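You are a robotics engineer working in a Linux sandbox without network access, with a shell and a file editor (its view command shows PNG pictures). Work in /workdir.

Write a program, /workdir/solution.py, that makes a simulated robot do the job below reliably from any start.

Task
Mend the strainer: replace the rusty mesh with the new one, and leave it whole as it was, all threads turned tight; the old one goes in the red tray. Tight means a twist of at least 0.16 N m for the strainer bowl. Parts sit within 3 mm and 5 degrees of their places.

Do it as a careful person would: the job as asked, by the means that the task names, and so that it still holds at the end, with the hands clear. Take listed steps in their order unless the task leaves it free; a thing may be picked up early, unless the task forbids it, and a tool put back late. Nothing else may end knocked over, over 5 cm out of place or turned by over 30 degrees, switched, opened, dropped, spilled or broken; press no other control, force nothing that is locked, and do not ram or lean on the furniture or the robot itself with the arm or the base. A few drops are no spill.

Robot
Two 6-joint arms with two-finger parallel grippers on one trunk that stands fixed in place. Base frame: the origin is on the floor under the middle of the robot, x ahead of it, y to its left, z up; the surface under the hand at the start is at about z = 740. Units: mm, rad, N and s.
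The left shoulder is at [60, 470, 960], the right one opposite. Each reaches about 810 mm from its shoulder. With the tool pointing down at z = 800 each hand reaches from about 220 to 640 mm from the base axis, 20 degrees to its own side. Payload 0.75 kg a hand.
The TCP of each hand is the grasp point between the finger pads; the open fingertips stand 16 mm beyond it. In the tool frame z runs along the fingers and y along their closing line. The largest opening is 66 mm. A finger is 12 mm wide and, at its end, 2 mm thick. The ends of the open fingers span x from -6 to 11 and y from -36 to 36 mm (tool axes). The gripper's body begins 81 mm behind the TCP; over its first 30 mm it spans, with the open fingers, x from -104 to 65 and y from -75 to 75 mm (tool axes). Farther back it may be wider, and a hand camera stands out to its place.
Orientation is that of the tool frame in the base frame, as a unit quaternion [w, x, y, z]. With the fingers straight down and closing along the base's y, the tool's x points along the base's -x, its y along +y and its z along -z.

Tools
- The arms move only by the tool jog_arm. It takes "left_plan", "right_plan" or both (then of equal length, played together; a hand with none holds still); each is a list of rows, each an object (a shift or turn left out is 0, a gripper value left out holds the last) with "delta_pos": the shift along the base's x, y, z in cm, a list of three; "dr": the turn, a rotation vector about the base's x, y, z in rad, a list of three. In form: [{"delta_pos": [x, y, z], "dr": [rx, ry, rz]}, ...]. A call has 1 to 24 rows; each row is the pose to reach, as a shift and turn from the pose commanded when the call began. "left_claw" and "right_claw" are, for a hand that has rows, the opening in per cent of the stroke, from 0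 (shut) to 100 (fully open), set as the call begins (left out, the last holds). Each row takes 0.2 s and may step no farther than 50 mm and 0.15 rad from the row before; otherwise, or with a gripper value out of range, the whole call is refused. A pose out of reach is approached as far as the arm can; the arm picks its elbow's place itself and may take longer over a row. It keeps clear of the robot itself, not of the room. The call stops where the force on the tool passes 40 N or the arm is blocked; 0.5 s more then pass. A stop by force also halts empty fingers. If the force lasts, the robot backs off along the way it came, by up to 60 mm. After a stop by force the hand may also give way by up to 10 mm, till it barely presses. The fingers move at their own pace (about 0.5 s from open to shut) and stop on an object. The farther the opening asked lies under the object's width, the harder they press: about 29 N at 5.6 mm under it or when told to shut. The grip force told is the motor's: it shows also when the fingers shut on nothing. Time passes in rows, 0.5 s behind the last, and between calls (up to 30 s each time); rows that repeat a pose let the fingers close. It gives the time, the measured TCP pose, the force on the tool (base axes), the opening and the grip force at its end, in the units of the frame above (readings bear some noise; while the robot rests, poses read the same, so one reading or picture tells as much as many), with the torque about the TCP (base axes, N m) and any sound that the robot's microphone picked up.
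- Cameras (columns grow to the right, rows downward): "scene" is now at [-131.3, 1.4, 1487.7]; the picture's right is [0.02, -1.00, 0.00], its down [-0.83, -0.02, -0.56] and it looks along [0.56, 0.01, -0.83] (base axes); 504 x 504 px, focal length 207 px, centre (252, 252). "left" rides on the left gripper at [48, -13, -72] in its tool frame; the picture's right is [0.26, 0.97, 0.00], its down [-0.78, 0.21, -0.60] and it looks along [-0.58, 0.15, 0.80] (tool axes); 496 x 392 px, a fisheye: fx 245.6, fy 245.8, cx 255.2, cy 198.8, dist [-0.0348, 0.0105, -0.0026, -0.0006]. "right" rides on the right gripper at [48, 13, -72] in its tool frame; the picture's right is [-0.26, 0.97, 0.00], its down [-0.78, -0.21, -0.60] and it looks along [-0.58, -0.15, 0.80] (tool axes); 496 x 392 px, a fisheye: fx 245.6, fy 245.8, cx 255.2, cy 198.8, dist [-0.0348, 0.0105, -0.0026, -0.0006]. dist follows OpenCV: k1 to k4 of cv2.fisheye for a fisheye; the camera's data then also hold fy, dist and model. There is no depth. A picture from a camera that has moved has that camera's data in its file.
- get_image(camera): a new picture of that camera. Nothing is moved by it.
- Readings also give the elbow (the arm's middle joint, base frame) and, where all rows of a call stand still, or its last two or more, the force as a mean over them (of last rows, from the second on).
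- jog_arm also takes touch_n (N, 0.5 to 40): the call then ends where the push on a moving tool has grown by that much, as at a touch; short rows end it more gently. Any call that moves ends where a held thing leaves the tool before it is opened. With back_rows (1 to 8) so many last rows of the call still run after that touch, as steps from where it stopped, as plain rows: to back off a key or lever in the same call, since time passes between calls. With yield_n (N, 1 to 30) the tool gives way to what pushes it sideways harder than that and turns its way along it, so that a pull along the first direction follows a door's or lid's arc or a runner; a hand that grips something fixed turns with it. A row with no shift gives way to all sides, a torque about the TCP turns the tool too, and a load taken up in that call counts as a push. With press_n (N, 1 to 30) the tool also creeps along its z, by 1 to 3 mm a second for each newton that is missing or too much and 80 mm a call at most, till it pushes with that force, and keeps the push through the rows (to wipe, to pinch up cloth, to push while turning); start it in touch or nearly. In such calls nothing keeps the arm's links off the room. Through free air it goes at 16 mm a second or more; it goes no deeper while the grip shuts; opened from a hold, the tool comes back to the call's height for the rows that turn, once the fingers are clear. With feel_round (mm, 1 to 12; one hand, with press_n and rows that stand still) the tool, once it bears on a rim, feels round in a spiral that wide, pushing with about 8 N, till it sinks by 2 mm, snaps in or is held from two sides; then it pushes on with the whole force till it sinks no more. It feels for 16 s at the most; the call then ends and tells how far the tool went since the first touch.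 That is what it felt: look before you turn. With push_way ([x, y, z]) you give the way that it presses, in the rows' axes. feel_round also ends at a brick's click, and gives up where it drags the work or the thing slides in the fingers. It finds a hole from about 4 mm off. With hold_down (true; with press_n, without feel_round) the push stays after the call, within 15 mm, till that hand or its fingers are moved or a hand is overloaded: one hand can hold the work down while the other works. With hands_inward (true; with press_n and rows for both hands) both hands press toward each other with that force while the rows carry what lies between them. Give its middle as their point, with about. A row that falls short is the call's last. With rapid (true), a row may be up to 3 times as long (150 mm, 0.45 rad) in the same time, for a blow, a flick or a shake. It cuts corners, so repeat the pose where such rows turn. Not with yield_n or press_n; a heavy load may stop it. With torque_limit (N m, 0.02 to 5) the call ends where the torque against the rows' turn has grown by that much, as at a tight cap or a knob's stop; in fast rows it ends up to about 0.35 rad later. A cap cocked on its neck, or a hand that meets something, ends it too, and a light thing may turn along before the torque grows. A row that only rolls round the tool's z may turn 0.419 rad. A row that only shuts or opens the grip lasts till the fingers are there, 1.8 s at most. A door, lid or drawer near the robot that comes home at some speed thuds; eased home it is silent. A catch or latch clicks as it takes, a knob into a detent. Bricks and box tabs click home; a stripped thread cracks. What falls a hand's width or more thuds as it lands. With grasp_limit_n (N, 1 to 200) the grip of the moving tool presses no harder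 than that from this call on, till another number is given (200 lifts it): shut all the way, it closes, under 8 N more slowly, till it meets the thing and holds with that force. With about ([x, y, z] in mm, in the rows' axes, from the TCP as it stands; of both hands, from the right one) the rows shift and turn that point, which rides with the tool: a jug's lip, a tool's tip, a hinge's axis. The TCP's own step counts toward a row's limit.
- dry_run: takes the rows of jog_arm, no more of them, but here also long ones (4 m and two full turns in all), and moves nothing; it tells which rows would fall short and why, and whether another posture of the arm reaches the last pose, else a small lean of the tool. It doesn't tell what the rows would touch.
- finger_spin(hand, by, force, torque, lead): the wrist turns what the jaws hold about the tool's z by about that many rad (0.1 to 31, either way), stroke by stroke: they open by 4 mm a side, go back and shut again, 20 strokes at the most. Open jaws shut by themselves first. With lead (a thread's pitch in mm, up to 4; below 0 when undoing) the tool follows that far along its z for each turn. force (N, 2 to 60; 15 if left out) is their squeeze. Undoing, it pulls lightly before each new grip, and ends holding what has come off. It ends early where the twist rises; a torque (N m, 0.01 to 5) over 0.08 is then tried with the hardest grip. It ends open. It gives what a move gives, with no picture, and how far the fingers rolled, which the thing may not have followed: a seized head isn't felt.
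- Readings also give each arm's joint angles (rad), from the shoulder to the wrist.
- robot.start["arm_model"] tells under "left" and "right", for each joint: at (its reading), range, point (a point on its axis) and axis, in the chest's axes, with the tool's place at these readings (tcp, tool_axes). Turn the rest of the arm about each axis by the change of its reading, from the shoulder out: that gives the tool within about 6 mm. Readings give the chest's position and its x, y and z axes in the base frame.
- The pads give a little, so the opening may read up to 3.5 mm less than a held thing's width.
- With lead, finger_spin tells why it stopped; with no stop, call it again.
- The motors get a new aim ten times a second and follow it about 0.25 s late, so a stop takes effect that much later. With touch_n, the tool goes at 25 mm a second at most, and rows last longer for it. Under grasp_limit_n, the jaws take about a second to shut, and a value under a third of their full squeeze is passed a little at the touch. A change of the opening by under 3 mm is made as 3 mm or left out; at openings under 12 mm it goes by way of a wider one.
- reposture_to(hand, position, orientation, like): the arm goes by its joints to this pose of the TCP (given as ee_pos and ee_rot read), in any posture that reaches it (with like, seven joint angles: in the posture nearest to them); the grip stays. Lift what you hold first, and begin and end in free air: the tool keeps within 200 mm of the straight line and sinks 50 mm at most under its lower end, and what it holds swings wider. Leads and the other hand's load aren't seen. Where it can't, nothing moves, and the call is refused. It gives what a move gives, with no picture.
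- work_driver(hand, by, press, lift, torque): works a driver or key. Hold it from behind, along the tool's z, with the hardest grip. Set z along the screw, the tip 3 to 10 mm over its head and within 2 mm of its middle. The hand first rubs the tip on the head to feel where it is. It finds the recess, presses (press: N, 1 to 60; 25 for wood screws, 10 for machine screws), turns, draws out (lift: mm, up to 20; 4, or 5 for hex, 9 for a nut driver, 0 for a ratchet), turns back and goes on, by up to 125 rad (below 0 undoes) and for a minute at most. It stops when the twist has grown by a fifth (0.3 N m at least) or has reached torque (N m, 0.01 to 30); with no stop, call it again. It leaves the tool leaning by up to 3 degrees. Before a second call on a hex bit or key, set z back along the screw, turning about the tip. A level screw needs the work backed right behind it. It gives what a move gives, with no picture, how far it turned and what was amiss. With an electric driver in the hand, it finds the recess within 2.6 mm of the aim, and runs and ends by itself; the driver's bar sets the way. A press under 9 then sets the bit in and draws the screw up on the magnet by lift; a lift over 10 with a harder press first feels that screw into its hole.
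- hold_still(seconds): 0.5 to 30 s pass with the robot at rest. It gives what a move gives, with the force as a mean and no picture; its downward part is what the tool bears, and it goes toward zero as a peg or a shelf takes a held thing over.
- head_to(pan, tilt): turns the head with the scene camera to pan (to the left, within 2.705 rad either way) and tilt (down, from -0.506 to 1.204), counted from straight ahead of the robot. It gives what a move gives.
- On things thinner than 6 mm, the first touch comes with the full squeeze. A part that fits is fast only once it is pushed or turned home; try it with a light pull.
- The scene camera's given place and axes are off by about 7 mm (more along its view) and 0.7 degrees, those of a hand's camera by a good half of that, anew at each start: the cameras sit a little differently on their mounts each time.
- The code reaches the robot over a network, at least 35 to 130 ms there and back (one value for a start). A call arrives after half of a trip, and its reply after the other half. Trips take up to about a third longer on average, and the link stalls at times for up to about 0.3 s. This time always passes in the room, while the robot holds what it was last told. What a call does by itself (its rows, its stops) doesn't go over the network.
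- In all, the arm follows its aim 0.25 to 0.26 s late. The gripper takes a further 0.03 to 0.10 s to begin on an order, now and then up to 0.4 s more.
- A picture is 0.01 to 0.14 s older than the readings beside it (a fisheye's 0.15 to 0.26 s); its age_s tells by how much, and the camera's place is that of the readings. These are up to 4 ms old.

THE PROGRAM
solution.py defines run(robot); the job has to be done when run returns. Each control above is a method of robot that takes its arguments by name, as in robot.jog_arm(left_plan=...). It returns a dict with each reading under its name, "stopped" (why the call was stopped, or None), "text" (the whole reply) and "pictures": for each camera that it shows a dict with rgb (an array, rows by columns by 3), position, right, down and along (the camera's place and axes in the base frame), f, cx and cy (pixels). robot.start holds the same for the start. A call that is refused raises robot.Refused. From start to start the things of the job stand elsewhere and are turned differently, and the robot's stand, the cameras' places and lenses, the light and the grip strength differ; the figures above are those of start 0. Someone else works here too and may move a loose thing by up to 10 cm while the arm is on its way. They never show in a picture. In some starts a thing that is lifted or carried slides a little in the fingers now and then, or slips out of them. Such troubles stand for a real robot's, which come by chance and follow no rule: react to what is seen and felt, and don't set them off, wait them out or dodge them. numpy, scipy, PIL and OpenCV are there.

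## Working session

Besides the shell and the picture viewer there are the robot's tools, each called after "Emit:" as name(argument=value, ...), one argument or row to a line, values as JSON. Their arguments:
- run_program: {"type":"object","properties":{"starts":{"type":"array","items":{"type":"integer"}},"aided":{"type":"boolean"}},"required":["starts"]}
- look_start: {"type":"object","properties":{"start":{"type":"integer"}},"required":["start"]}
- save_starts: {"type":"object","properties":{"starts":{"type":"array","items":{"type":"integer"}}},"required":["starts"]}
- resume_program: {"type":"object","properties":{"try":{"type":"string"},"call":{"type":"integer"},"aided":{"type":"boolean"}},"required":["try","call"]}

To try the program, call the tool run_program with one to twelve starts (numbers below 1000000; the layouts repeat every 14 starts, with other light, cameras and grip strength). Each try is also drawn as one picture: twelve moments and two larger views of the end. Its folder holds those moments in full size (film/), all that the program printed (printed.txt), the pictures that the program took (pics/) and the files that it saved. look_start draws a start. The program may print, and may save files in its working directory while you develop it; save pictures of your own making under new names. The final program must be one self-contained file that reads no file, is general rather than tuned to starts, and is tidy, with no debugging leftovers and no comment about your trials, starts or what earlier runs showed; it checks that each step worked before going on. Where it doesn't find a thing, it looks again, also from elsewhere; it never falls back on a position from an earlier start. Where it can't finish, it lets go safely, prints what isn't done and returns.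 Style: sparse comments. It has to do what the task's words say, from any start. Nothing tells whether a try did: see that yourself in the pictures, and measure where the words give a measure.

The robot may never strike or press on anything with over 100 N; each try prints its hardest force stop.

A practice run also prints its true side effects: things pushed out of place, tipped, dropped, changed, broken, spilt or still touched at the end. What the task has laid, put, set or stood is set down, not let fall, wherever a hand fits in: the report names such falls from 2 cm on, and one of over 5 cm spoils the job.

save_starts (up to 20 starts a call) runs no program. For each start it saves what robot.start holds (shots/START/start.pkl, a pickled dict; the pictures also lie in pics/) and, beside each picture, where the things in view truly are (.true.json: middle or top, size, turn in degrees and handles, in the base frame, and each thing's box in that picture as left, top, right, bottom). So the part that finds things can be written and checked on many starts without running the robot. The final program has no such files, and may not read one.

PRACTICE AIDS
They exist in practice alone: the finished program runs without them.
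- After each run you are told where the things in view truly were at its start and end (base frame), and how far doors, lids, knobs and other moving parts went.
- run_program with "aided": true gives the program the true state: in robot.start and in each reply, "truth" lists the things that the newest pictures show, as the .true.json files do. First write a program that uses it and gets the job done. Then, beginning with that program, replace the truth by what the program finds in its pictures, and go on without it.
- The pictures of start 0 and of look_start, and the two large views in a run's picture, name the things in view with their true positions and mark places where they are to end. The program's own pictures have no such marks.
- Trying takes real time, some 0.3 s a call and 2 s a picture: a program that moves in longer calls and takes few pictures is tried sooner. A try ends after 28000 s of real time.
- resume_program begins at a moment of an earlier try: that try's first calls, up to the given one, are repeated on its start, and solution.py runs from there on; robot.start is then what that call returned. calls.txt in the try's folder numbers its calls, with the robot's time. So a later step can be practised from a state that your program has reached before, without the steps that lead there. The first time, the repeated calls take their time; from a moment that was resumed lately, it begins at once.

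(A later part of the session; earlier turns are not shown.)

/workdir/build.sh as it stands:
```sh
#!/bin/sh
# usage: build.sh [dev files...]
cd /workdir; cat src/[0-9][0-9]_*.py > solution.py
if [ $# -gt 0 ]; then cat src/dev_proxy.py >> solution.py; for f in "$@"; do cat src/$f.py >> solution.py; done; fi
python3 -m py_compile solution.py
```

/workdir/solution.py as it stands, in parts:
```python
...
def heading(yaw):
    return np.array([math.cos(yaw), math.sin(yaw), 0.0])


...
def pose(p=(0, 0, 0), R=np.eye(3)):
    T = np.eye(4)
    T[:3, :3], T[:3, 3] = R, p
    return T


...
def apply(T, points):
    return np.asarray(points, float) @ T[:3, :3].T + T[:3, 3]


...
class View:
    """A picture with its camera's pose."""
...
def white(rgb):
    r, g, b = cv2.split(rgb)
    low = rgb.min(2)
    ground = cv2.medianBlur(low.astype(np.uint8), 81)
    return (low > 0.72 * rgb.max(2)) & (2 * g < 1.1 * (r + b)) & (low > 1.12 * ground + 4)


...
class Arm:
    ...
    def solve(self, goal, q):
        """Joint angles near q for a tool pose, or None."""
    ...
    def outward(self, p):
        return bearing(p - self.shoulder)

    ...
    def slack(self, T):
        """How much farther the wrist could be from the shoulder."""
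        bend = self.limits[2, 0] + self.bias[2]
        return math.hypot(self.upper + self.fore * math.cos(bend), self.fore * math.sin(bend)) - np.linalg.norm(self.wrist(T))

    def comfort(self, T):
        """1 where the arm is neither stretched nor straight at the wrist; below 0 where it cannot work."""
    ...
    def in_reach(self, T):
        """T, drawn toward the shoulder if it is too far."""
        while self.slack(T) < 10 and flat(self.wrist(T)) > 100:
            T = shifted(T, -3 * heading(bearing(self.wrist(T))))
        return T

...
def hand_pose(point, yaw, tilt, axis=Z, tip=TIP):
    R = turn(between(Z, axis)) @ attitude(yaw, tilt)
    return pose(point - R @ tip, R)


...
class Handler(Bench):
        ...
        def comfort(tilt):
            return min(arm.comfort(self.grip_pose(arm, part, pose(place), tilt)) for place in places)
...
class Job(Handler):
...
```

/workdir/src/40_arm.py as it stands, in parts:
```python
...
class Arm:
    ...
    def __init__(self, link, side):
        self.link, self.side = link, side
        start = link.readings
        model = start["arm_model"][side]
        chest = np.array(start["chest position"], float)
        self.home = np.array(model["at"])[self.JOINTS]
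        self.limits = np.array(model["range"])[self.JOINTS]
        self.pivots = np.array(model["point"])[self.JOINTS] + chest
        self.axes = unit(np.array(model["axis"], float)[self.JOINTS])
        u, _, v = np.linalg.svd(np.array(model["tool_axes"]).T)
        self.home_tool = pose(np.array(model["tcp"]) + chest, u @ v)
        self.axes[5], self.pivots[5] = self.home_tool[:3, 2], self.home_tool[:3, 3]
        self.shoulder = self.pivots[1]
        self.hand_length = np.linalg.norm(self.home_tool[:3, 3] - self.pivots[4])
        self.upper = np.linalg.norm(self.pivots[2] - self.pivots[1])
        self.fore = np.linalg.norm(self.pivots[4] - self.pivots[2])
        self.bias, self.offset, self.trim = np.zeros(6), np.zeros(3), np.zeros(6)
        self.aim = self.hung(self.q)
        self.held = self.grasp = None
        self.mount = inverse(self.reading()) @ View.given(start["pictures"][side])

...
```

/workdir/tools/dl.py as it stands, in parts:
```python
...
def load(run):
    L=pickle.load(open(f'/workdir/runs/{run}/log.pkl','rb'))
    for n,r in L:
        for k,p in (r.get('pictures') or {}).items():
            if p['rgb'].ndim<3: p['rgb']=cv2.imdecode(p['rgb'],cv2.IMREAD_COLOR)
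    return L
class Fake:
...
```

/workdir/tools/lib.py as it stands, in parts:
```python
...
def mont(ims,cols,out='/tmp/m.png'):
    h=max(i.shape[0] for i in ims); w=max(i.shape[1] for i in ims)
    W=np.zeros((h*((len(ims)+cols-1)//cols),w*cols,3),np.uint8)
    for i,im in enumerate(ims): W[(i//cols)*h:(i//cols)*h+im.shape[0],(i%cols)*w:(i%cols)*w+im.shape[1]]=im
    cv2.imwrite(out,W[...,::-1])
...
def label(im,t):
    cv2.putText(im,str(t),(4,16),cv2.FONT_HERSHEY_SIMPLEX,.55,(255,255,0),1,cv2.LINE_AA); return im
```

```bash
cd /workdir && cat src/60_hands.py src/70_job.py
```

```text
# ---------------------------------------------------------------- picking and placing

class Handler(Bench):
    """Picking parts up, standing them upright and setting them down."""

    def grip_pose(self, arm, part, T, tilt):
        point = apply(T, part.hold * Z)
        return hand_pose(point, arm.outward(point), tilt, T[:3, 2])

    def best_tilt(self, arm, part, *places, liked=0.3):
        """The hand's tilt with which the arm works best at all these places of the part's foot, and how well."""
        def comfort(tilt):
            return min(arm.comfort(self.grip_pose(arm, part, pose(place), tilt)) for place in places)
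        tilt = max(np.arange(0, 0.76, 0.05), key=lambda tilt: comfort(tilt) - 0.6 * abs(tilt - liked))
        return tilt, comfort(tilt)

    def head_places(self, part):
        return [apply(self.H, z * Z) for z in (part.seat, part.clear + 15)]

    def handiness(self, part, place):
        """How well the right hand can take the part from there to the head: above 0 if at all."""
        tilt, comfort = self.best_tilt(self.right, part, place, *self.head_places(part))
        gap = self.clearance(self.grip_pose(self.right, part, pose(place), tilt), part)
        return min(comfort - 0.2, (gap - 8) / 20, (0.6 - tilt) / 0.3)

    def places(self, part, arm):
        """Bare places for a part, in the arm's reach and well apart from the others; the handy ones first."""
        points = self.ground.points[::4, ::4].reshape(-1, 3)
        room, depth = (grid[::4, ::4].ravel() for grid in (self.ground.room, self.ground.depth))

        def distance(p):
            return np.hypot(*(points - p)[:, :2].T)

        room = np.min([room] + [distance(place) - radius for place, radius, _ in self.obstacles(part)], 0) - part.radius
        fit = (room > 22) & (depth > 85) & (distance(arm.shoulder) < 680) & (distance(arm.shoulder) > 260)
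        for other in self.loose_parts(part):
            fit &= distance(other.middle) > 85 + part.radius + other.radius
        cost = distance(self.H[:3, 3]) - 4 * np.minimum(room, 60) + 3 * np.maximum(distance(self.right.shoulder) - 590, 0)
        best = [k for k in np.argsort(cost) if fit[k]][:120]
        handy = {k: self.handiness(part, points[k]) for k in best}
        return [points[k] for k in sorted(best, key=lambda k: cost[k] - 300 * min(handy[k], 0.8) + 1e3 * (handy[k] < 0.2))]

    def align(self, arm, goal, tolerance, point=TIP, tries=3, upward=2.5):
        """Look and move until the hand is at the pose that goal makes of a picture."""
        for k in range(tries + 1):
            G = goal(arm.look())
            miss = arm.miss(G, point)
            twist = np.linalg.norm(turn_of(G[:3, :3] @ arm.tool[:3, :3].T))
            note("align", miss, twist * 57.3)
            if flat(miss) < tolerance and abs(miss[2]) < max(upward, tolerance) and twist < 0.02 * tolerance or k == tries:
                return G
            if flat(miss) > 25:
                self.travel(arm, G)
            else:
                arm.move(G)

    def hover(self, arm, part, grip):
        """Bring the open fingers over a part; grip gives the tool's pose for a pose of the part."""
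        if part in self.stack:
            part.T = self.H @ pose(part.seat * Z)
        arm.grip(min(arm.STROKE, part.width + 24))
        top = part.T[2, 3] + (part.height if part.upright else part.radius)
        above = top + 22 - apply(grip(part.T), TIP)[2]
        self.travel(arm, arm.in_reach(shifted(grip(part.T), (above + 8) * Z)))
        self.align(arm, lambda view: arm.in_reach(shifted(grip(self.see_part(view, part)), above * Z)), 3.5, upward=12)

    def pick(self, arm, part, grip):
        self.hover(arm, part, grip)
        arm.move(grip(part.T))
        self.align(arm, lambda view: grip(self.see_part(view, part)), 1.2, upward=1.5, tries=4)
        arm.relax()
        arm.grip(0)
        note("gripped", arm.width)
        if not arm.spans(part):
            raise Trouble(f"the fingers missed the {part.name}")
        arm.held, arm.grasp = part, inverse(arm.tool) @ part.T
        view = arm.look()
        self.see_held(arm, view)
        return view

    def pick_upright(self, arm, part, tilt):
        return self.pick(arm, part, lambda T: self.grip_pose(arm, part, T, tilt))

    def rise(self, arm, by, free=True):
        arm.move(arm.in_reach(shifted(arm.tool, by * Z)), 15, free)

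    def release(self, arm):
        part = arm.held
        part.T = arm.tool @ arm.grasp
        arm.relax()
        arm.grip(min(arm.STROKE, part.width + 20))
        arm.held = None
        self.rise(arm, part.T[2, 3] + part.height + 22 - apply(arm.tool, TIP)[2])

    def holding_at(self, arm, place, axis=Z, swing=0.0):
        """The tool's pose that has the held part stand at place, the hand swung that far from facing outward."""
        G = aligned(arm.tool @ arm.grasp, axis) @ inverse(arm.grasp)
        R = turn(wrap(arm.outward(place) + swing - facing(G)) * axis) @ G[:3, :3]
        R = turn(max(0, math.acos(-R[2, 2]) - 0.85) * R[:, 1]) @ R
        return pose(place - R @ arm.grasp[:3, 3], R)

    def set_down(self, arm, place, swing=0.0):
        part = arm.held
        self.travel(arm, self.holding_at(arm, place + 25 * Z, swing=swing))
        self.see_held(arm, arm.look())
        G = self.holding_at(arm, place, swing=swing)
        G = shifted(G, part.radius * flat((G @ arm.grasp)[:3, 2]) * Z)
        arm.move(shifted(G, 10 * Z))
        for depth in np.arange(0, 25, 3):
            arm.move(shifted(G, -depth * Z), 3, free=False)
            lag = -arm.miss(shifted(G, -depth * Z), arm.grasp[:3, 3])[2]
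            note("down", depth, lag)
            if lag > 2.5:
                break
        else:
            raise Trouble(f"the {part.name} did not touch down")
        self.release(arm)
        part.T = aligned(part.T)
        self.see_part(arm.look(), part)

    def park(self, arm):
        """Stand the held part on a bare place."""
        part = arm.held
        places = self.places(part, arm)
        for swing in (0, 0.7, -0.7, 1.2, -1.2):
            for place in places:
                G = self.holding_at(arm, place, swing=swing)
                if (min(arm.comfort(shifted(G, up * Z)) for up in (0, 70)) > 0.3 and self.clearance(G, part) > 12
                        and self.way(arm, G)):
                    note("park", place, swing)
                    return self.set_down(arm, place, swing)
        raise Trouble(f"there is no room to put the {part.name} down")

    def erect(self, part):
        """Take a lying part with the hand leaning over its top, and stand it up."""
        def grip(T):
            along = heading(bearing(T[:3, 2]))
            point = apply(T, (part.hold + 4) * Z) - 5 * along
            return hand_pose(at_height(point, max(point[2] - 7, TABLE + 4)), bearing(along), -0.6)

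        ways = [part.T] + [part.T @ pose(part.height * Z, turn(math.pi * X))] * (part.shape is TUBE)
        options = [(min(arm.comfort(grip(T)), self.clearance(grip(T), part) / 10)
                    - 0.2 * abs(wrap(bearing(T[:3, 2]) - arm.outward(part.middle))), arm, T)
                   for T in ways for arm in self.arms if self.way(arm, grip(T))]
        if not options:
            raise Trouble(f"neither hand can get at the lying {part.name}")
        _, arm, part.T = max(options, key=lambda option: option[0])
        self.pick(arm, part, grip)
        self.rise(arm, 40)
        self.park(arm)

    def bring_near(self, part):
        """Carry a standing part to where the right hand can use it."""
        here, options = part.T[:3, 3], []
        for arm in self.arms:
            for place in self.places(part, arm)[:12] if flat(here - arm.shoulder) < 740 else []:
                tilt, comfort = self.best_tilt(arm, part, here, here + 70 * Z, place)
                gap = self.clearance(self.grip_pose(arm, part, part.T, tilt), part)
                options.append((min(comfort, gap / 10), arm, tilt))
        score, arm, tilt = max(options, key=lambda option: option[0], default=(0, None, 0))
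        note("bring", score, arm and arm.side, tilt)
        if score <= 0:
            raise Trouble(f"neither hand can get at the {part.name}")
        self.pick_upright(arm, part, tilt)
        self.rise(arm, 30)
        self.park(arm)

    def make_handy(self, part):
        if part.T is None:
            self.locate(part)
        for _ in range(4):
            if not part.upright:
                self.erect(part)
            elif self.handiness(part, part.T[:3, 3]) < 0:
                self.bring_near(part)
            else:
                return
        raise Trouble(f"the {part.name} cannot be brought within the right hand's reach")


# ---------------------------------------------------------------- the job

THREAD = 6 * math.pi
ROLL = 2.8
TIGHT = 0.5


class Job(Handler):
    def __init__(self, robot):
        super().__init__(robot)
        self.screwed = THREAD

    def see_both(self, view):
        """The held part's pose in the head's frame."""
        part = self.right.held
        P = self.see_held(self.right, view)
        rel = inverse(self.see_head(view, [] if part in self.stack else [(part.shape, P)])) @ P
        O = turn(-self.right.outward(self.H[:3, 3]) * Z) @ self.H[:3, :3]
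        note("rel", part.name, O @ rel[:3, 3], (O @ rel[:3, 2])[:2] * 57.3)
        return rel

    def foot_height(self):
        return apply(inverse(self.H) @ self.right.tool, self.right.grasp[:3, 3])[2]

    def lift_clear(self, part):
        """Draw the held part straight up along the head's axis."""
        arm = self.right
        for height in (part.entry + 4, part.clear + 15):
            if self.foot_height() < height - 3:
                rel = inverse(self.H) @ arm.tool @ arm.grasp
                G = shifted(arm.tool, self.H[:3, :3] @ (height * Z - apply(rel, part.hold * Z) + part.hold * Z))
                arm.move(arm.in_reach(G), 8, free=False)

    def take_off(self, part):
        arm = self.right
        self.see_both(self.pick_upright(arm, part, self.best_tilt(arm, part, *self.head_places(part), liked=0.25)[0]))
        G, start = arm.tool, self.foot_height()
        for effort in range(1, 11 if part.snaps else 4):
            if part.snaps:
                arm.push((2.5 * effort + 1) * Z)
            else:
                arm.move(shifted(G, (4 * effort + 4) * Z), 3, free=False)
            note("pull", effort, self.foot_height() - start)
            if self.foot_height() > start + 5:
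                break
        self.stack.remove(part)
        if self.see_both(arm.look())[2, 3] < part.loose + 2.5:
            self.stack.append(part)
            raise Trouble(f"the {part.name} does not come off")
        self.lift_clear(part)

    def remove(self, part):
        if part in self.stack:
            self.take_off(part)
            self.park(self.right)

    def grip_bowl(self, roll):
        """Turn the open hand to this roll, centre it on the bowl and shut it."""
        arm = self.right

        def centred(view):
            R = aligned(arm.tool, -Z)[:3, :3]
            return arm.in_reach(pose(apply(self.see_head(view), (SEAT + 60) * Z), R))

        arm.grip(arm.STROKE)
        arm.roll(roll - arm.q[5])
        self.align(arm, centred, 1.5, np.zeros(3), upward=7)
        arm.relax()
        arm.grip(0)
        if not arm.spans(self.bowl):
            raise Trouble("the fingers missed the bowl")

    def reach_for_bowl(self):
        arm = self.right

        def grip(T):
            point = apply(T, 60 * Z)
            return arm.in_reach(pose(point, attitude(arm.outward(point))))

        self.hover(arm, self.bowl, grip)
        arm.move(grip(self.bowl.T))

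    def leave_bowl(self):
        self.right.relax()
        self.right.grip(self.right.STROKE)
        self.right.roll(-self.right.q[5])
        self.rise(self.right, 75)

    def unscrew(self):
        arm = self.right
        self.reach_for_bowl()
        for stroke in range(4):
            self.grip_bowl(ROLL)
            if stroke == 0:
                note("loosen", arm.roll(-0.4, 0.05))
            twist = arm.roll(-ROLL - arm.q[5], 0.3)
            note("stroke", twist, arm.tool[:3, 3])
            if twist > 0.25:
                raise Trouble("the bowl does not turn freely")
        self.screwed = 0.0
        self.leave_bowl()

    def remove_bowl(self):
        if self.bowl in self.stack:
            self.unscrew()
            self.remove(self.bowl)

    def in_tray(self, part):
        return part in self.loose_parts() and np.all(np.abs(apply(inverse(self.tray.T), part.middle)) < [55, 45, 45])

    def discard(self):
        arm, part = self.right, self.old
        if self.in_tray(part):
            return
        if part in self.stack:
            self.take_off(part)
        else:
            self.take_up(part)
        self.travel(arm, self.holding_at(arm, at_height(self.tray.T[:3, 3], TABLE + 55)))
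        view = arm.look()
        self.see_tray(view, [(part.shape, self.see_held(arm, view))])
        self.set_down(arm, at_height(self.tray.T[:3, 3], TABLE + 4))
        if not self.in_tray(part):
            raise Trouble("the rusty mesh is not in the tray")

    def take_up(self, part):
        self.make_handy(part)
        self.pick_upright(self.right, part, self.best_tilt(self.right, part, part.T[:3, 3], *self.head_places(part))[0])
        self.rise(self.right, 30)

    def hold_over(self, height, tolerance, aside=np.zeros(3)):
        """Bring the held part's foot onto the head's axis at this height."""
        arm = self.right

        def goal(view=None):
            if view:
                self.see_both(view)
            return self.holding_at(arm, apply(self.H, height * Z) + aside, self.H[:3, 2])

        arm.move(goal())
        self.align(arm, goal, tolerance, arm.grasp[:3, 3])

    def ease_on(self, part, aside):
        """Lower the part in small steps, keeping the fingers over the axis; True once it is on its guide."""
        arm, stuck = self.right, 0
        while stuck < 3:
            rel = inverse(self.H) @ arm.tool @ arm.grasp
            height = rel[2, 3]
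            step = at_height(-apply(rel, min(part.hold + 4, 12) * Z), min(height, part.entry) - 3 - height)
            arm.move(shifted(arm.tool, self.H[:3, :3] @ step + aside), 3, free=False)
            rel = self.see_both(arm.look())
            if rel[2, 3] < max(part.loose + 1.7, part.entry - 6) and flat(rel[:3, 2]) < 0.12:
                return True
            stuck += rel[2, 3] > min(height, part.entry) - 1.2
        return False

    def put_on(self, part):
        arm = self.right
        self.take_up(part)
        self.travel(arm, self.holding_at(arm, apply(self.H, (part.clear + 20) * Z)))
        self.hold_over(part.clear + 12, 2.5)
        for swing in (None, None, math.pi, 0, math.pi / 2, -math.pi / 2):
            aside = np.zeros(3) if swing is None else 1.5 * heading(arm.outward(self.H[:3, 3]) + swing)
            self.hold_over(part.entry + 5, 1.3, aside)
            if self.ease_on(part, aside):
                break
        else:
            raise Trouble(f"the {part.name} does not go on")
        for _ in range(3):
            rel = inverse(self.H) @ arm.tool @ arm.grasp
            step = at_height(-apply(rel, part.hold * Z), part.loose - 2.5 - rel[2, 3])
            arm.move(shifted(arm.tool, self.H[:3, :3] @ step), 6, free=False)
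            if self.see_both(arm.look())[2, 3] < part.loose + 2:
                self.stack.append(part)
                return
        raise Trouble(f"the {part.name} does not go down to its seat")

    def press_home(self, part):
        """Press the gripped part harder and harder until it snaps in; else try it with a light pull."""
        arm = self.right
        self.link.sounds = ""
        for force in np.arange(5, 31, 2.5):
            arm.push(-force * Z)
            note("press", force, self.foot_height())
            if "snap" in self.link.sounds:
                return
        home = self.foot_height()
        arm.push(4 * Z)
        if self.foot_height() > home + 2.5:
            arm.push(-2 * Z)
            raise Trouble(f"the {part.name} does not snap in")

    def fit(self, part):
        arm = self.right
        if part not in self.stack:
            self.put_on(part)
        elif part.snaps:
            self.pick_upright(arm, part, self.best_tilt(arm, part, *self.head_places(part))[0])
        if part.snaps:
            self.press_home(part)
        if arm.held:
            self.release(arm)
        self.see_head(arm.look())

    def screw_stroke(self):
        """Turn the bowl on by one stroke, the slower the nearer the thread's end; True once it is tight."""
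        arm, twist, firm = self.right, 0.0, 0.0
        self.grip_bowl(-ROLL)
        arm.push(-3 * Z)
        while arm.q[5] < ROLL - (0 if twist > 0.15 else 0.1):
            before = arm.q[5]
            step = 0.03 if twist > 0.15 else 0.12 if self.screwed > THREAD - 1.8 else 0.9
            twist = arm.roll(min(step, ROLL + 0.05 - before), 0.3)
            self.screwed += arm.q[5] - before
            firm = firm + step if twist > 0.15 else 0.0
            note("screw", self.screwed, twist, arm.aim[5] - arm.q[5] - arm.trim[5])
            if twist > TIGHT or firm > 0.8 and twist > 0.25:
                return True
        return False

    def fit_bowl(self):
        if self.bowl not in self.stack:
            self.screwed = 0.0
            self.fit(self.bowl)
        self.reach_for_bowl()
        tight = False
        while not tight and self.screwed < THREAD + 8:
            tight = self.screw_stroke()
        self.leave_bowl()
        if not tight or self.screwed < THREAD - 3:
            self.remove_bowl()
            raise Trouble("the bowl did not take the thread")

    def finish(self):
        self.see_head(self.look_down(self.H[:3, 3], 90, 200))
        self.see_part(self.look_down(self.old.middle, 50, 110), self.old)
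        self.discard()
        for arm in self.arms:
            self.rest(arm)

    def free_hands(self):
        """Leave both hands empty and up, with what they held set down."""
        for arm in self.arms:
            part = arm.held
            if part and not arm.spans(part):
                part.T, part.lost, arm.held = arm.tool @ arm.grasp, True, None
            elif part in self.stack:
                self.release(arm)
            elif part:
                if flat(arm.tool[:3, 3] - self.H[:3, 3]) < 50:
                    self.lift_clear(part)
                self.park(arm)
            if apply(arm.tool, TIP)[2] < TABLE + 200:
                arm.grip(arm.STROKE)
                self.rise(arm, TABLE + 200 - apply(arm.tool, TIP)[2])

    def lies_seated(self, part):
        """Whether a part that slipped over the head has dropped onto its seat."""
        if part.T is None or flat(part.middle - self.H[:3, 3]) > 50:
            return False
        view = self.look_down(self.H[:3, 3], 70, 190)
        T = self.see_head(view, [(part.shape, self.H @ pose(part.loose * Z))]) @ pose(part.loose * Z)
        fit = track(view, part, T, 3, lean=0.03)
        note("seated", fit.p - T[:3, 3], fit.score)
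        return fit.score * has_tint(view, part, fit.T) > SURE and np.linalg.norm(fit.p - T[:3, 3]) < 8

    def recover(self):
        """Free the hands and find again whatever has moved."""
        self.free_hands()
        if not self.surveyed:
            self.survey()
        for part in self.parts:
            if part.lost and part not in self.stack:
                if self.lies_seated(part):
                    self.stack.append(part)
                else:
                    self.locate(part)
            part.lost = False

    def attempt(self, name, step):
        for retry in range(5):
            try:
                if retry:
                    self.recover()
                step()
                return True
            except Trouble as trouble:
                print(f"While {name}: {trouble}.")
        return False

    def give_up(self):
        try:
            self.free_hands()
            for arm in self.arms:
                self.rest(arm)
        except Trouble as trouble:
            print(f"While letting go: {trouble}.")

    def steps(self):
        return [("finding the strainer", self.survey),
                ("sighting it with the left hand", lambda: self.calibrate(self.left)),
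                ("sighting it with the right hand", lambda: self.calibrate(self.right)),
                ("fetching the new mesh", lambda: self.make_handy(self.new)),
                ("taking off the cover", lambda: self.remove(self.cover)),
                ("taking off the bowl", self.remove_bowl),
                ("taking off the keeper", lambda: self.remove(self.keeper)),
                ("putting the rusty mesh in the tray", self.discard),
                ("putting on the new mesh", lambda: self.fit(self.new)),
                ("pressing on the keeper", lambda: self.fit(self.keeper)),
                ("screwing on the bowl", self.fit_bowl),
                ("pressing on the cover", lambda: self.fit(self.cover)),
                ("checking the work", self.finish)]


def run(robot):
    job = Job(robot)
    steps = job.steps()
    for k, (name, step) in enumerate(steps):
        if not job.attempt(name, step):
            job.give_up()
            print("Not done:", "; ".join(name for name, _ in steps[k:]) + ".")
            return
    print("The strainer is mended.")
```

```bash
cd /workdir && cat src/dev_proxy.py; cat tools/dl.py tools/lib.py; ls runs | tail -5; ./build.sh none; wc solution.py
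```

```text
# ======== dev only ========
import pickle, time, traceback
np.set_printoptions(precision=1, suppress=True, linewidth=200)
RESUME = None
class Proxy:
    def __init__(s, robot):
        s._r = robot; s.start = robot.start; s.Refused = robot.Refused; s.truth = {}; s.base = 0; s.clock = 0
        s.log = [('start', s.pack(s.start))]; s._note(s.start)
    def pack(s, r):
        r = dict(r); r['pictures'] = {k: {**p, 'rgb': cv2.imencode('.png', np.asarray(p['rgb']))[1]} for k, p in (r.get('pictures') or {}).items()}
        return r
    def _note(s, r):
        for t in r.get('truth') or []: s.truth[t['name']] = t
        s.clock = r.get('clock', s.clock)
    def __getattr__(s, name):
        f = getattr(s._r, name)
        def g(**kw):
            r = f(**kw); s._note(r); p = s.pack(r); p['_call'] = (name, kw); s.log.append((name, p))
            if name == 'get_image' and JOB and kw['camera'] != 'scene':
                a = getattr(JOB, kw['camera'])
                p['_arm'] = dict(tool=a.tool, mount=a.mount, width=a.width, grasp=a.grasp, held=a.held and a.held.name, H=JOB.H, stack=[x.name for x in JOB.stack], parts={x.name: x.T for x in JOB.parts}, side=kw['camera'])
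            extra = {k: v for k, v in r.items() if v and k != 'pictures' and any(w in k for w in ('sound', 'stopped', 'heard'))} if name != 'get_image' else {}
            if extra: note('!!', {k: v for k, v in extra.items() if k in ('stopped', 'heard')})
            return r
        return g
    @property
    def n(s): return s.base + len(s.log) - 1
    def save(s): pickle.dump(s.log, open('log.pkl', 'wb'))
def fmt(x):
    if isinstance(x, (float, np.floating)): return '%.3g' % x if abs(x) < 100 else '%.1f' % x
    if isinstance(x, (tuple, list)): return '(' + ' '.join(map(fmt, x)) + ')'
    return str(x)
JOB = PROXY = None
def note(*a): print(f'[{PROXY.n} {PROXY.clock:.0f}s]', *map(fmt, a))
def tr(*names): note('TRUE', *[(n, t['centre'], t['yaw'], t['tilt']) for n, t in PROXY.truth.items() if any(k in n for k in names) and 'centre' in t])
def snapshot(job):
    nm = lambda v: ('@', v.name) if isinstance(v, Thing) else [nm(x) for x in v] if isinstance(v, list) else v
    things = {t.name: {k: getattr(t, k) for k in ('T', 'lost')} for t in job.parts + [job.tray]}
    arms = {a.side: {k: nm(v) for k, v in vars(a).items() if k != 'link'} for a in (job.left, job.right)}
    own = {k: nm(v) for k, v in vars(job).items() if not isinstance(v, (Thing, Arm, Link, Ground)) and k not in ('parts', 'arms')}
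    return dict(things=things, arms=arms, own=own, ground=job.ground and vars(job.ground), readings={k: v for k, v in job.link.readings.items() if k not in ('pictures', 'truth')}, start=FIRST)
def restore(job, S):
    by = {t.name: t for t in job.parts + [job.tray]}
    un = lambda v: by[v[1]] if isinstance(v, tuple) and len(v) == 2 and isinstance(v[0], str) and v[0] == '@' else [un(x) for x in v] if isinstance(v, list) else v
    for n, d in S['things'].items(): vars(by[n]).update(d)
    for n, d in S['arms'].items(): vars(getattr(job, n)).update({k: un(v) for k, v in d.items()})
    vars(job).update({k: un(v) for k, v in S['own'].items()}); job.link.readings.update(S['readings'])
    if S['ground']: job.ground = Ground.__new__(Ground); vars(job.ground).update(S['ground'])
def mark(tag):
    pickle.dump(snapshot(JOB), open(f'ck_{PROXY.n}.pkl', 'wb')); note('=====', tag)
def run(robot):
    global JOB, PROXY, FIRST
    PROXY = Proxy(robot); S = None
    FIRST = {**robot.start, 'pictures': {k: {**p, 'rgb': None} for k, p in robot.start.get('pictures', {}).items()}}
    if RESUME:
        S = pickle.load(open(f'/workdir/runs/{RESUME[0]}/ck_{RESUME[1]}.pkl', 'rb')); PROXY.start = FIRST = S['start']; PROXY.base = RESUME[1]
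    JOB = Job(PROXY)
    if S: restore(JOB, S)
    try: body(JOB)
    finally: PROXY.save()
def body(job):
    steps = job.steps()
    for k in range(getattr(job, 'done', 0), len(steps)):
        job.done = k; mark(steps[k][0])
        if not job.attempt(*steps[k]): job.give_up(); print('NOT DONE', steps[k][0]); return
        tr('head')
    job.done = len(steps); mark('end')
import pickle, sys, cv2, numpy as np
sys.path.insert(0,'/workdir'); 
np.set_printoptions(precision=2, suppress=True, linewidth=200)
def load(run):
    L=pickle.load(open(f'/workdir/runs/{run}/log.pkl','rb'))
    for n,r in L:
        for k,p in (r.get('pictures') or {}).items():
            if p['rgb'].ndim<3: p['rgb']=cv2.imdecode(p['rgb'],cv2.IMREAD_COLOR)
    return L
class Fake:
    def __init__(s,start): s.start=start
import pickle, math, sys
import numpy as np, cv2
from scipy.spatial.transform import Rotation as Rot
from scipy.optimize import least_squares
sys.path.insert(0,'/workdir/src')
from dev_base import mat, rotv, tool, DOWN
def load(run):
    L=pickle.load(open(f'/workdir/runs/{run}/log.pkl','rb')); out=[]; last={}
    for t,r in L:
        last={**last,'pictures':{},**r}; out.append((t,last))
    return out
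def camR(p): 
    M=np.array([p['right'],p['down'],p['along']]).T
    u,_,v=np.linalg.svd(M); return u@v
def proj(p,X,R=None,t=None):
    R=camR(p) if R is None else R; t=np.array(p['position']) if t is None else t
    q=(np.asarray(X,float)-t)@R
    if 'dist' in p:
        r=np.hypot(q[...,0],q[...,1])+1e-12; th=np.arctan2(r,q[...,2]); k=p['dist']; t2=th*th
        d=th*(1+t2*(k[0]+t2*(k[1]+t2*(k[2]+t2*k[3]))))/r
        return np.stack([p['cx']+p['f']*q[...,0]*d,p['cy']+p['fy']*q[...,1]*d],-1)
    return np.stack([p['cx']+p['f']*q[...,0]/q[...,2],p['cy']+p['f']*q[...,1]/q[...,2]],-1)
def ray(p,uv):
    uv=np.asarray(uv,float)
    x=(uv[...,0]-p['cx'])/p['f']; y=(uv[...,1]-p['cy'])/p.get('fy',p['f'])
    if 'dist' in p:
        d=np.hypot(x,y)+1e-12; th=d.copy(); k=p['dist']
        for i in range(8):
            t2=th*th; th=d/(1+t2*(k[0]+t2*(k[1]+t2*(k[2]+t2*k[3]))))
        return np.stack([np.sin(th)*x/d,np.sin(th)*y/d,np.cos(th)],-1)
    v=np.stack([x,y,np.ones_like(x)],-1); return v/np.linalg.norm(v,axis=-1,keepdims=True)
def circ(c,r,n=60):
    a=np.linspace(0,2*np.pi,n); return np.array(c)+r*np.stack([np.cos(a),np.sin(a),0*a],1)
def rect(c,yaw,sx,sy,n=15):
    P=np.array([[1,1,0],[-1,1,0],[-1,-1,0],[1,-1,0],[1,1,0]])*[sx/2,sy/2,0]
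    P=np.concatenate([np.linspace(P[i],P[i+1],n) for i in range(4)])
    return P@rotv([0,0,yaw]).T+c
def up(p,s=3): return cv2.resize(np.ascontiguousarray(p['rgb']),None,fx=s,fy=s,interpolation=cv2.INTER_CUBIC)
def line(im,uv,col,s=3):
    cv2.polylines(im,[np.round(((uv+.5)*s-.5)*16).astype(np.int32)],False,col,1,cv2.LINE_AA,4)
def dots(im,uv,col,s=3,r=1):
    for q in np.reshape(uv,(-1,2)):
        if np.all(np.abs(q)<5000): cv2.circle(im,tuple(np.round(((q+.5)*s-.5)*16).astype(int).tolist()),int(r*16),col,-1,cv2.LINE_AA,4)
def mont(ims,cols,out='/tmp/m.png'):
    h=max(i.shape[0] for i in ims); w=max(i.shape[1] for i in ims)
    W=np.zeros((h*((len(ims)+cols-1)//cols),w*cols,3),np.uint8)
    for i,im in enumerate(ims): W[(i//cols)*h:(i//cols)*h+im.shape[0],(i%cols)*w:(i%cols)*w+im.shape[1]]=im
    cv2.imwrite(out,W[...,::-1])
def pics(log,cam):
    return [(i,r,r['pictures'][cam]) for i,(t,r) in enumerate(log) if cam in r.get('pictures',{})]
def label(im,t):
    cv2.putText(im,str(t),(4,16),cv2.FONT_HERSHEY_SIMPLEX,.55,(255,255,0),1,cv2.LINE_AA); return im
015_start5
016_start5
017_start5
018_start5
019_start5
 1699  9162 75560 solution.py
```

Emit:
run_program(
  starts=[5],
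  aided=true,
)

```text
start 5: the program ran to its end; ended at 54 s after 30 calls; force stops 0; side effects: none; picture: runs/020_start5/film.png
truly, at the start (base frame, mm): strainer head middle [359.0, -150.0, 799.0], turned -45.0 degrees; new mesh middle [373.0, 214.0, 774.0], turned 71.0 degrees; strainer cover middle [359.0, -150.0, 856.0], turned -45.0 degrees; scrap top [403.0, -370.0, 744.0], turned -100.0 degrees; red tray middle [403.0, -370.0, 755.0], turned -100.0 degrees; strainer board middle [462.0, 190.0, 744.0], turned -80.0 degrees
truly, at the end (base frame, mm): strainer head middle [359.0, -150.0, 799.0], turned -45.0 degrees; new mesh middle [373.0, 214.0, 774.0], turned 71.0 degrees; strainer cover middle [359.0, -150.0, 856.0], turned -45.0 degrees; scrap top [403.0, -370.0, 744.0], turned -100.0 degrees; red tray middle [403.0, -370.0, 755.0], turned -100.0 degrees; strainer board middle [462.0, 190.0, 744.0], turned -80.0 degrees; purple towel middle [611.0, 468.0, 768.0], its own corners [[577.0, 507.0, 775.0], [549.0, 437.0, 803.0], [700.0, 412.0, 786.0], [702.0, 532.0, 757.0]], 19% lying open; green linen box middle [610.0, 470.0, 775.0], turned -90.0 degrees
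[0 0s] ===== finding the strainer
[4 7s] survey ([ 365.4 -156.1  737.5] 0.809) ([ 401.6 -370.1  742.8] 0.8)
[4 7s] TRUE (strainer head (359.0 -150.0 799.0) -45 0)
[4 7s] ===== sighting it with the left hand
While sighting it with the left hand: the left arm has no way to [354. -30. 965.].
While sighting it with the left hand: the left arm has no way to [354. -30. 965.].
While sighting it with the left hand: the left arm has no way to [354. -30. 965.].
While sighting it with the left hand: the left arm has no way to [354. -30. 965.].
While sighting it with the left hand: the left arm has no way to [354. -30. 965.].
NOT DONE sighting it with the left hand
```

```bash
cd /workdir && cat > tools/w1.py <<'E'
import sys; sys.path.insert(0,'/workdir/tools')
from dl import *
import solution as S
L=load('020_start5')
st=L[0][1]
for s in ('left','right'):
    m=st['arm_model'][s]; print(s); 
    for k in m: print(k, np.array(m[k]))
job=S.Job(Fake(st))
for n,r in L[1:6]: job.link.readings.update(r)
a=job.left
print(a.q, a.tool)
job.H=S.pose([365,-156,740])
top=S.apply(job.H,174*S.Z)
for swing, tilt, back, up in ((0, 0.1, 130, 25), (0.9, 0.2, 70, 35), (-0.9, 0.2, 70, 35), (0, 0.3, 40, 30)):
    yaw=a.outward(top)+swing
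    G=S.hand_pose(top-back*S.heading(yaw)+up*S.Z,yaw,tilt); print(G[:3,3],a.slack(G)); G=a.in_reach(G); print(G[:3,3],a.slack(G),a.comfort(G), a.solve(G,a.q))
E
python3 tools/w1.py
```

```text
left
at [1.1 0.7 0.  0.6 0.  1.9 1.1]
range [[-3.1  3.1]
 [-1.8  1.2]
 [ 0.   0. ]
 [ 0.   3.1]
 [-3.1  3.1]
 [-1.8  2.2]
 [-3.1  3.1]]
point [[ 60.  470.  -48. ]
 [ 60.  470.    0. ]
 [ 60.  470.    0. ]
 [165.  252.1 187.2]
 [247.9  80.2 246.9]
 [289.4  -5.8 276.8]
 [288.4  -4.2 172.1]]
axis [[ 0.   0.  -1. ]
 [ 0.9  0.4  0. ]
 [ 0.   0.   0. ]
 [ 0.9  0.4  0. ]
 [-0.4  0.9 -0.3]
 [ 0.9  0.4 -0. ]
 [ 0.  -0.   1. ]]
slides [False False False False False False False]
tcp [287.6  -2.7  77.1]
tool_axes [[-1.  0.  0.]
 [ 0.  1.  0.]
 [-0.  0. -1.]]
right
at [ 0.4 -0.1  0.   1.4  0.   1.8  0.4]
range [[-3.1  3.1]
 [-1.8  1.2]
 [ 0.   0. ]
 [ 0.   3.1]
 [-3.1  3.1]
 [-1.8  2.2]
 [-3.1  3.1]]
point [[  60.  -470.   -48.1]
 [  60.  -470.     0. ]
 [  60.  -470.     0. ]
 [  98.  -452.1  303. ]
 [ 274.3 -368.8  347.3]
 [ 362.5 -327.2  369.5]
 [ 360.9 -327.6  264.7]]
axis [[ 0.   0.   1. ]
 [-0.4  0.9  0. ]
 [ 0.   0.   0. ]
 [-0.4  0.9  0. ]
 [ 0.9  0.4  0.2]
 [-0.4  0.9  0. ]
 [-0.  -0.  -1. ]]
slides [False False False False False False False]
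tcp [ 359.5 -328.   169.7]
tool_axes [[-1. -0.  0.]
 [-0.  1. -0.]
 [-0. -0. -1.]]
[ 0.3 -0.1  1.9  0.   1.4  2.2] [[  -1.     0.3   -0.   361.8]
 [   0.3    1.     0.   375.6]
 [   0.    -0.    -1.  1000.1]
 [   0.     0.     0.     1. ]]
[308.7 -40.4 955.2] 24.504539816455804
[308.7 -40.4 955.2] 24.504539816455804 0.8252269908227902 [1.1 0.8 0.8 0.  1.5 2.2]
[ 296.4 -140.8  965.3] -59.38624384973889
[273.  -69.6 965.3] 11.674180256202703 0.18370901281013516 [ 1.3  0.8  0.6 -0.2  1.6  1.2]
[395.3 -92.7 965.3] -59.38624384973889
[353.7 -30.3 965.3] 11.674180256202476 0.1837090128101238 [1.  0.8 0.6 0.2 1.6 3.3]
[ 346.7 -118.4  960.2] -19.71752356732918
[332.2 -88.7 960.2] 11.621239254652778 0.18106196273263891 [1.1 0.9 0.6 0.  1.4 2.2]
```

```bash
cd /workdir && python3 - <<'E'
p='src/40_arm.py'; s=open(p).read()
s=s.replace("""        self.axes[5], self.pivots[5] = self.home_tool[:3, 2], self.home_tool[:3, 3]
""","""        along = self.home_tool[:3, 2]
        self.axes[5], self.pivots[5] = np.sign(self.axes[5] @ along) * along, self.home_tool[:3, 3]
""")
open(p,'w').write(s)
E
./build.sh none; python3 tools/w1.py | tail -8
```

```text
[308.7 -40.4 955.2] 24.504539816455804
[308.7 -40.4 955.2] 24.504539816455804 0.8252269908227902 [ 1.1  0.8  0.8  0.   1.5 -0. ]
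[ 296.4 -140.8  965.3] -59.38624384973889
[273.  -69.6 965.3] 11.674180256202703 0.18370901281013516 [ 1.3  0.8  0.6 -0.2  1.6  1. ]
[395.3 -92.7 965.3] -59.38624384973889
[353.7 -30.3 965.3] 11.674180256202476 0.1837090128101238 [ 1.   0.8  0.6  0.2  1.6 -1. ]
[ 346.7 -118.4  960.2] -19.71752356732918
[332.2 -88.7 960.2] 11.621239254652778 0.18106196273263891 [ 1.1  0.9  0.6  0.   1.4 -0. ]
```

Emit:
run_program(
  starts=[5],
  aided=true,
)

```text
start 5: the program ran to its end; ended at 170 s after 102 calls; force stops 0; side effects: none; picture: runs/021_start5/film.png
truly, at the start (base frame, mm): strainer head middle [359.0, -150.0, 799.0], turned -45.0 degrees; new mesh middle [373.0, 214.0, 774.0], turned 71.0 degrees; strainer cover middle [359.0, -150.0, 856.0], turned -45.0 degrees; scrap top [403.0, -370.0, 744.0], turned -100.0 degrees; red tray middle [403.0, -370.0, 755.0], turned -100.0 degrees; strainer board middle [462.0, 190.0, 744.0], turned -80.0 degrees
truly, at the end (base frame, mm): strainer head middle [359.0, -150.0, 799.0], turned -45.0 degrees; new mesh middle [373.0, 214.0, 774.0], turned 71.0 degrees; strainer cover middle [359.0, -150.0, 856.0], turned -45.0 degrees; scrap top [403.0, -370.0, 744.0], turned -100.0 degrees; red tray middle [403.0, -370.0, 755.0], turned -100.0 degrees; strainer board middle [462.0, 190.0, 744.0], turned -80.0 degrees; purple towel middle [611.0, 468.0, 768.0], its own corners [[577.0, 507.0, 775.0], [549.0, 437.0, 803.0], [700.0, 412.0, 786.0], [702.0, 532.0, 757.0]], 19% lying open; green linen box middle [610.0, 470.0, 775.0], turned -90.0 degrees
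5
[33 64s] new mesh [381.6 210.8 750.9] [-0.  -0.2 57.3] 0.83 0.563
[33 64s] align [  0.8  -1.4 -10.5] 0.632
[35 66s] new mesh [381.8 210.9 751.3] [-0.3 -0.1 57.3] 0.769 0.599
[35 66s] align [1.4 1.2 0.4] 0.413
[37 68s] new mesh [381.8 211.2 751.3] [-0.3 -0.  57.3] 0.753 0.495
While fetching the new mesh: the new mesh is not where it was.
[42 77s] search new mesh [381.6 210.8 777.4] [222.1 292.7 751. ] [-0. -1. -0.] 0.656
[45 81s] search new mesh [221.3 266.6 750.9] [397.4 201.3 741.2] [-0.  0.  1.] 0.676
[48 85s] search new mesh [396.5 202.  767.3] [382.  210.5 749.8] [-0. -0.  1.] 0.808
[48 85s] bring 1 left 0.25
[51 90s] new mesh [382.  210.7 751.3] [-0.1 -0.1 57.3] 0.816 0.816
[51 90s] align [-0.6  0.  -7.8] 0.317
[53 93s] new mesh [381.9 210.8 751.2] [-0.2 -0.1 57.3] 0.751 0.429
While fetching the new mesh: the new mesh is not where it was.
[58 102s] search new mesh [381.9 210.7 777.4] [219.4 148.3 745.9] [-0. -1.  0.] 0.512
[61 106s] search new mesh [219.  122.1 745.9] [386.  210.2 747.5] [0. 0. 1.] 0.733
[64 110s] search new mesh [386.1 210.3 773.7] [382.5 209.7 749. ] [-0.  0.  1.] 0.639
[64 110s] bring 1 left 0.25
[67 115s] new mesh [381.7 210.9 751.3] [-0.1 -0.1 57.3] 0.824 0.764
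[67 115s] align [ 1.4  5.  -8.1] 0.634
[69 117s] new mesh [381.7 211.  751.6] [-0.1 -0.1 57.3] 0.833 0.833
[69 117s] align [-0.4 -0.1 -1. ] 0.289
[71 120s] new mesh [381.8 210.8 751.2] [-0.2  0.1 57.3] 0.758 0.59
[71 120s] align [ 1.2 -1.  -2.5] 0.189
[73 121s] new mesh [382.1 210.7 751.5] [-0.2 -0.  57.3] 0.757 0.5
While fetching the new mesh: the new mesh is not where it was.
[78 130s] search new mesh [381.7 210.8 777.4] [382.9 208.5 748.1] [-0.  0.  1.] 0.675
[81 134s] search new mesh [382.7 208.8 774.2] [381.9 210.2 749.6] [ 0. -0.  1.] 0.834
[81 134s] bring 1 left 0.25
[84 139s] new mesh [382.  211.  751.2] [-0.3 -0.5 57.3] 0.849 0.821
[84 139s] align [ 0.7  1.1 -8.4] 0.444
[86 142s] new mesh [381.9 211.  751.6] [-0.3 -0.1 57.3] 0.733 0.403
While fetching the new mesh: the new mesh is not where it was.
[91 150s] search new mesh [381.8 210.8 777.3] [384.  207.4 746.3] [-0.  0.  1.] 0.637
[94 154s] search new mesh [383.8 208.  772.5] [381.6 210.4 750.8] [-0.  0.  1.] 0.744
[94 154s] bring 1 left 0.25
[97 160s] new mesh [381.9 210.8 750.5] [-0.1 -0.2 57.3] 0.835 0.835
[97 160s] align [  2.5  -1.5 -10.7] 0.376
[99 162s] new mesh [381.8 210.8 751.4] [-0.3  0.1 57.3] 0.738 0.513
While fetching the new mesh: the new mesh is not where it was.
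NOT DONE fetching the new mesh
```

```bash
cd /workdir && head -40 runs/021_start5/printed.txt; cat > tools/v1.py <<'E'
import sys; sys.path.insert(0,'/workdir/tools')
from dl import *; from lib import mont,label,dots
import solution as S
run=sys.argv[1]; idx=[int(a) for a in sys.argv[3:]]; mode=sys.argv[2]
L=load(run); ims=[]
for i in idx:
    n,r=L[i]; cam=list(r['pictures'])[0]; p=r['pictures'][cam]; im=p['rgb'].copy()
    if mode=='white':
        v=S.View(p); m=S.white(v.rgb); ims.append(label(im.copy(),i)); im[m]=(255,0,255)
    ims.append(label(im,i))
mont(ims,min(4,len(ims)) if len(ims)!=6 else 3)
E
python3 tools/v1.py 021_start5 white 33 37 53 86
```

```text
[0 0s] ===== finding the strainer
[4 7s] survey ([ 365.5 -156.6  737.6] 0.805) ([ 402.3 -369.1  742.2] 0.769)
[4 7s] TRUE (strainer head (359.0 -150.0 799.0) -45 0)
[4 7s] ===== sighting it with the left hand
[13 26s] view [ 367.6 -150.7  738.4] 0.727
[13 26s] view [ 368.  -152.3  741.7] 0.753
[13 26s] view [ 365.  -150.1  735.1] 0.697
[13 26s] view [ 367.6 -150.6  738.9] 0.721
[13 26s] calibrated [ 0.   7.1  1.  35.9 -4.2  8.7] [11.8  0.5  6.1] [ 353.7 -157.1  740.3]
[13 26s] TRUE (strainer head (359.0 -150.0 799.0) -45 0)
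[13 26s] ===== sighting it with the right hand
[23 47s] view [ 349.  -141.2  739.6] 0.789
[23 47s] view [ 350.5 -138.4  745.4] 0.729
[23 47s] view [ 349.2 -149.3  736.1] 0.795
[23 47s] view [ 353.5 -146.4  740.4] 0.803
[23 47s] calibrated [  0.   18.7   1.  -48.4 -18.7  54.6] [-1.4 -2.4  6.8] [ 366.9 -154.2  740.4]
[23 47s] TRUE (strainer head (359.0 -150.0 799.0) -45 0)
[23 47s] ===== fetching the new mesh
[27 54s] search new mesh [360. 230. 740.] [384.8 206.  744.8] [0. 0. 1.] 0.749
[30 58s] search new mesh [385.  206.7 771. ] [382.  210.5 749.6] [ 0. -0.  1.] 0.607
[30 58s] bring 1 left 0.25
[33 64s] new mesh [381.6 210.8 750.9] [-0.  -0.2 57.3] 0.83 0.563
[33 64s] align [  0.8  -1.4 -10.5] 0.632
[35 66s] new mesh [381.8 210.9 751.3] [-0.3 -0.1 57.3] 0.769 0.599
[35 66s] align [1.4 1.2 0.4] 0.413
[37 68s] new mesh [381.8 211.2 751.3] [-0.3 -0.  57.3] 0.753 0.495
While fetching the new mesh: the new mesh is not where it was.
[42 77s] search new mesh [381.6 210.8 777.4] [222.1 292.7 751. ] [-0. -1. -0.] 0.656
[45 81s] search new mesh [221.3 266.6 750.9] [397.4 201.3 741.2] [-0.  0.  1.] 0.676
[48 85s] search new mesh [396.5 202.  767.3] [382.  210.5 749.8] [-0. -0.  1.] 0.808
[48 85s] bring 1 left 0.25
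[51 90s] new mesh [382.  210.7 751.3] [-0.1 -0.1 57.3] 0.816 0.816
[51 90s] align [-0.6  0.  -7.8] 0.317
[53 93s] new mesh [381.9 210.8 751.2] [-0.2 -0.1 57.3] 0.751 0.429
While fetching the new mesh: the new mesh is not where it was.
[58 102s] search new mesh [381.9 210.7 777.4] [219.4 148.3 745.9] [-0. -1.  0.] 0.512
[61 106s] search new mesh [219.  122.1 745.9] [386.  210.2 747.5] [0. 0. 1.] 0.733
[64 110s] search new mesh [386.1 210.3 773.7] [382.5 209.7 749. ] [-0.  0.  1.] 0.639
[64 110s] bring 1 left 0.25
[67 115s] new mesh [381.7 210.9 751.3] [-0.1 -0.1 57.3] 0.824 0.764
```

View /tmp/m.png

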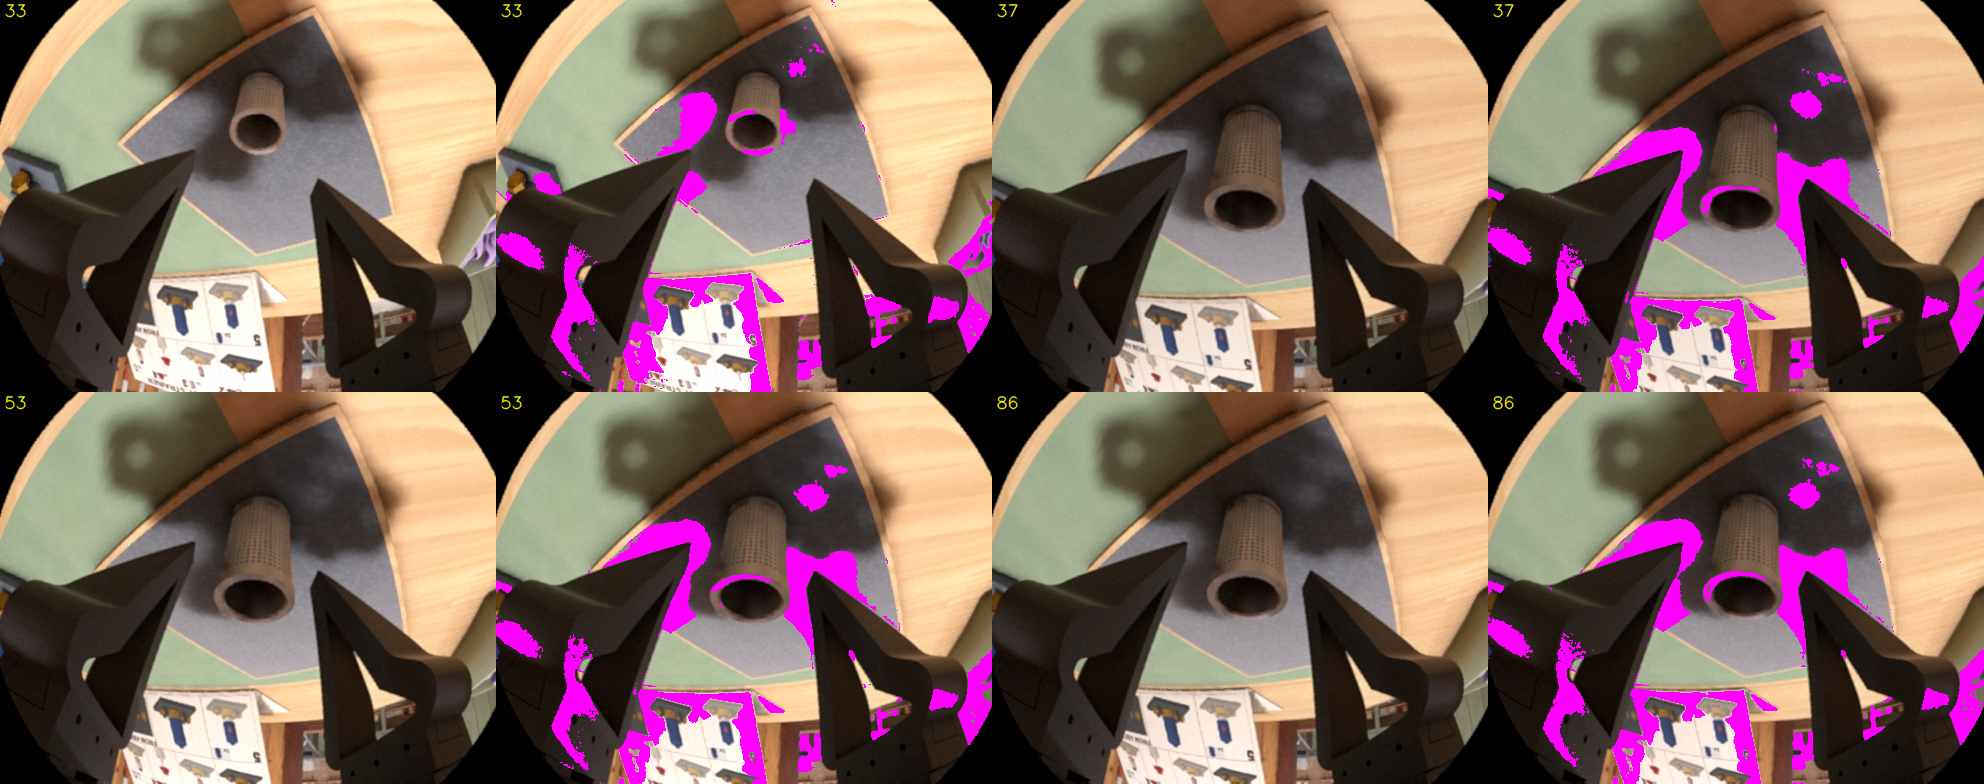

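```bash
cd /workdir && python3 tools/v1.py 021_start5 white 27 30 42 58
```

```text
(no output)
```

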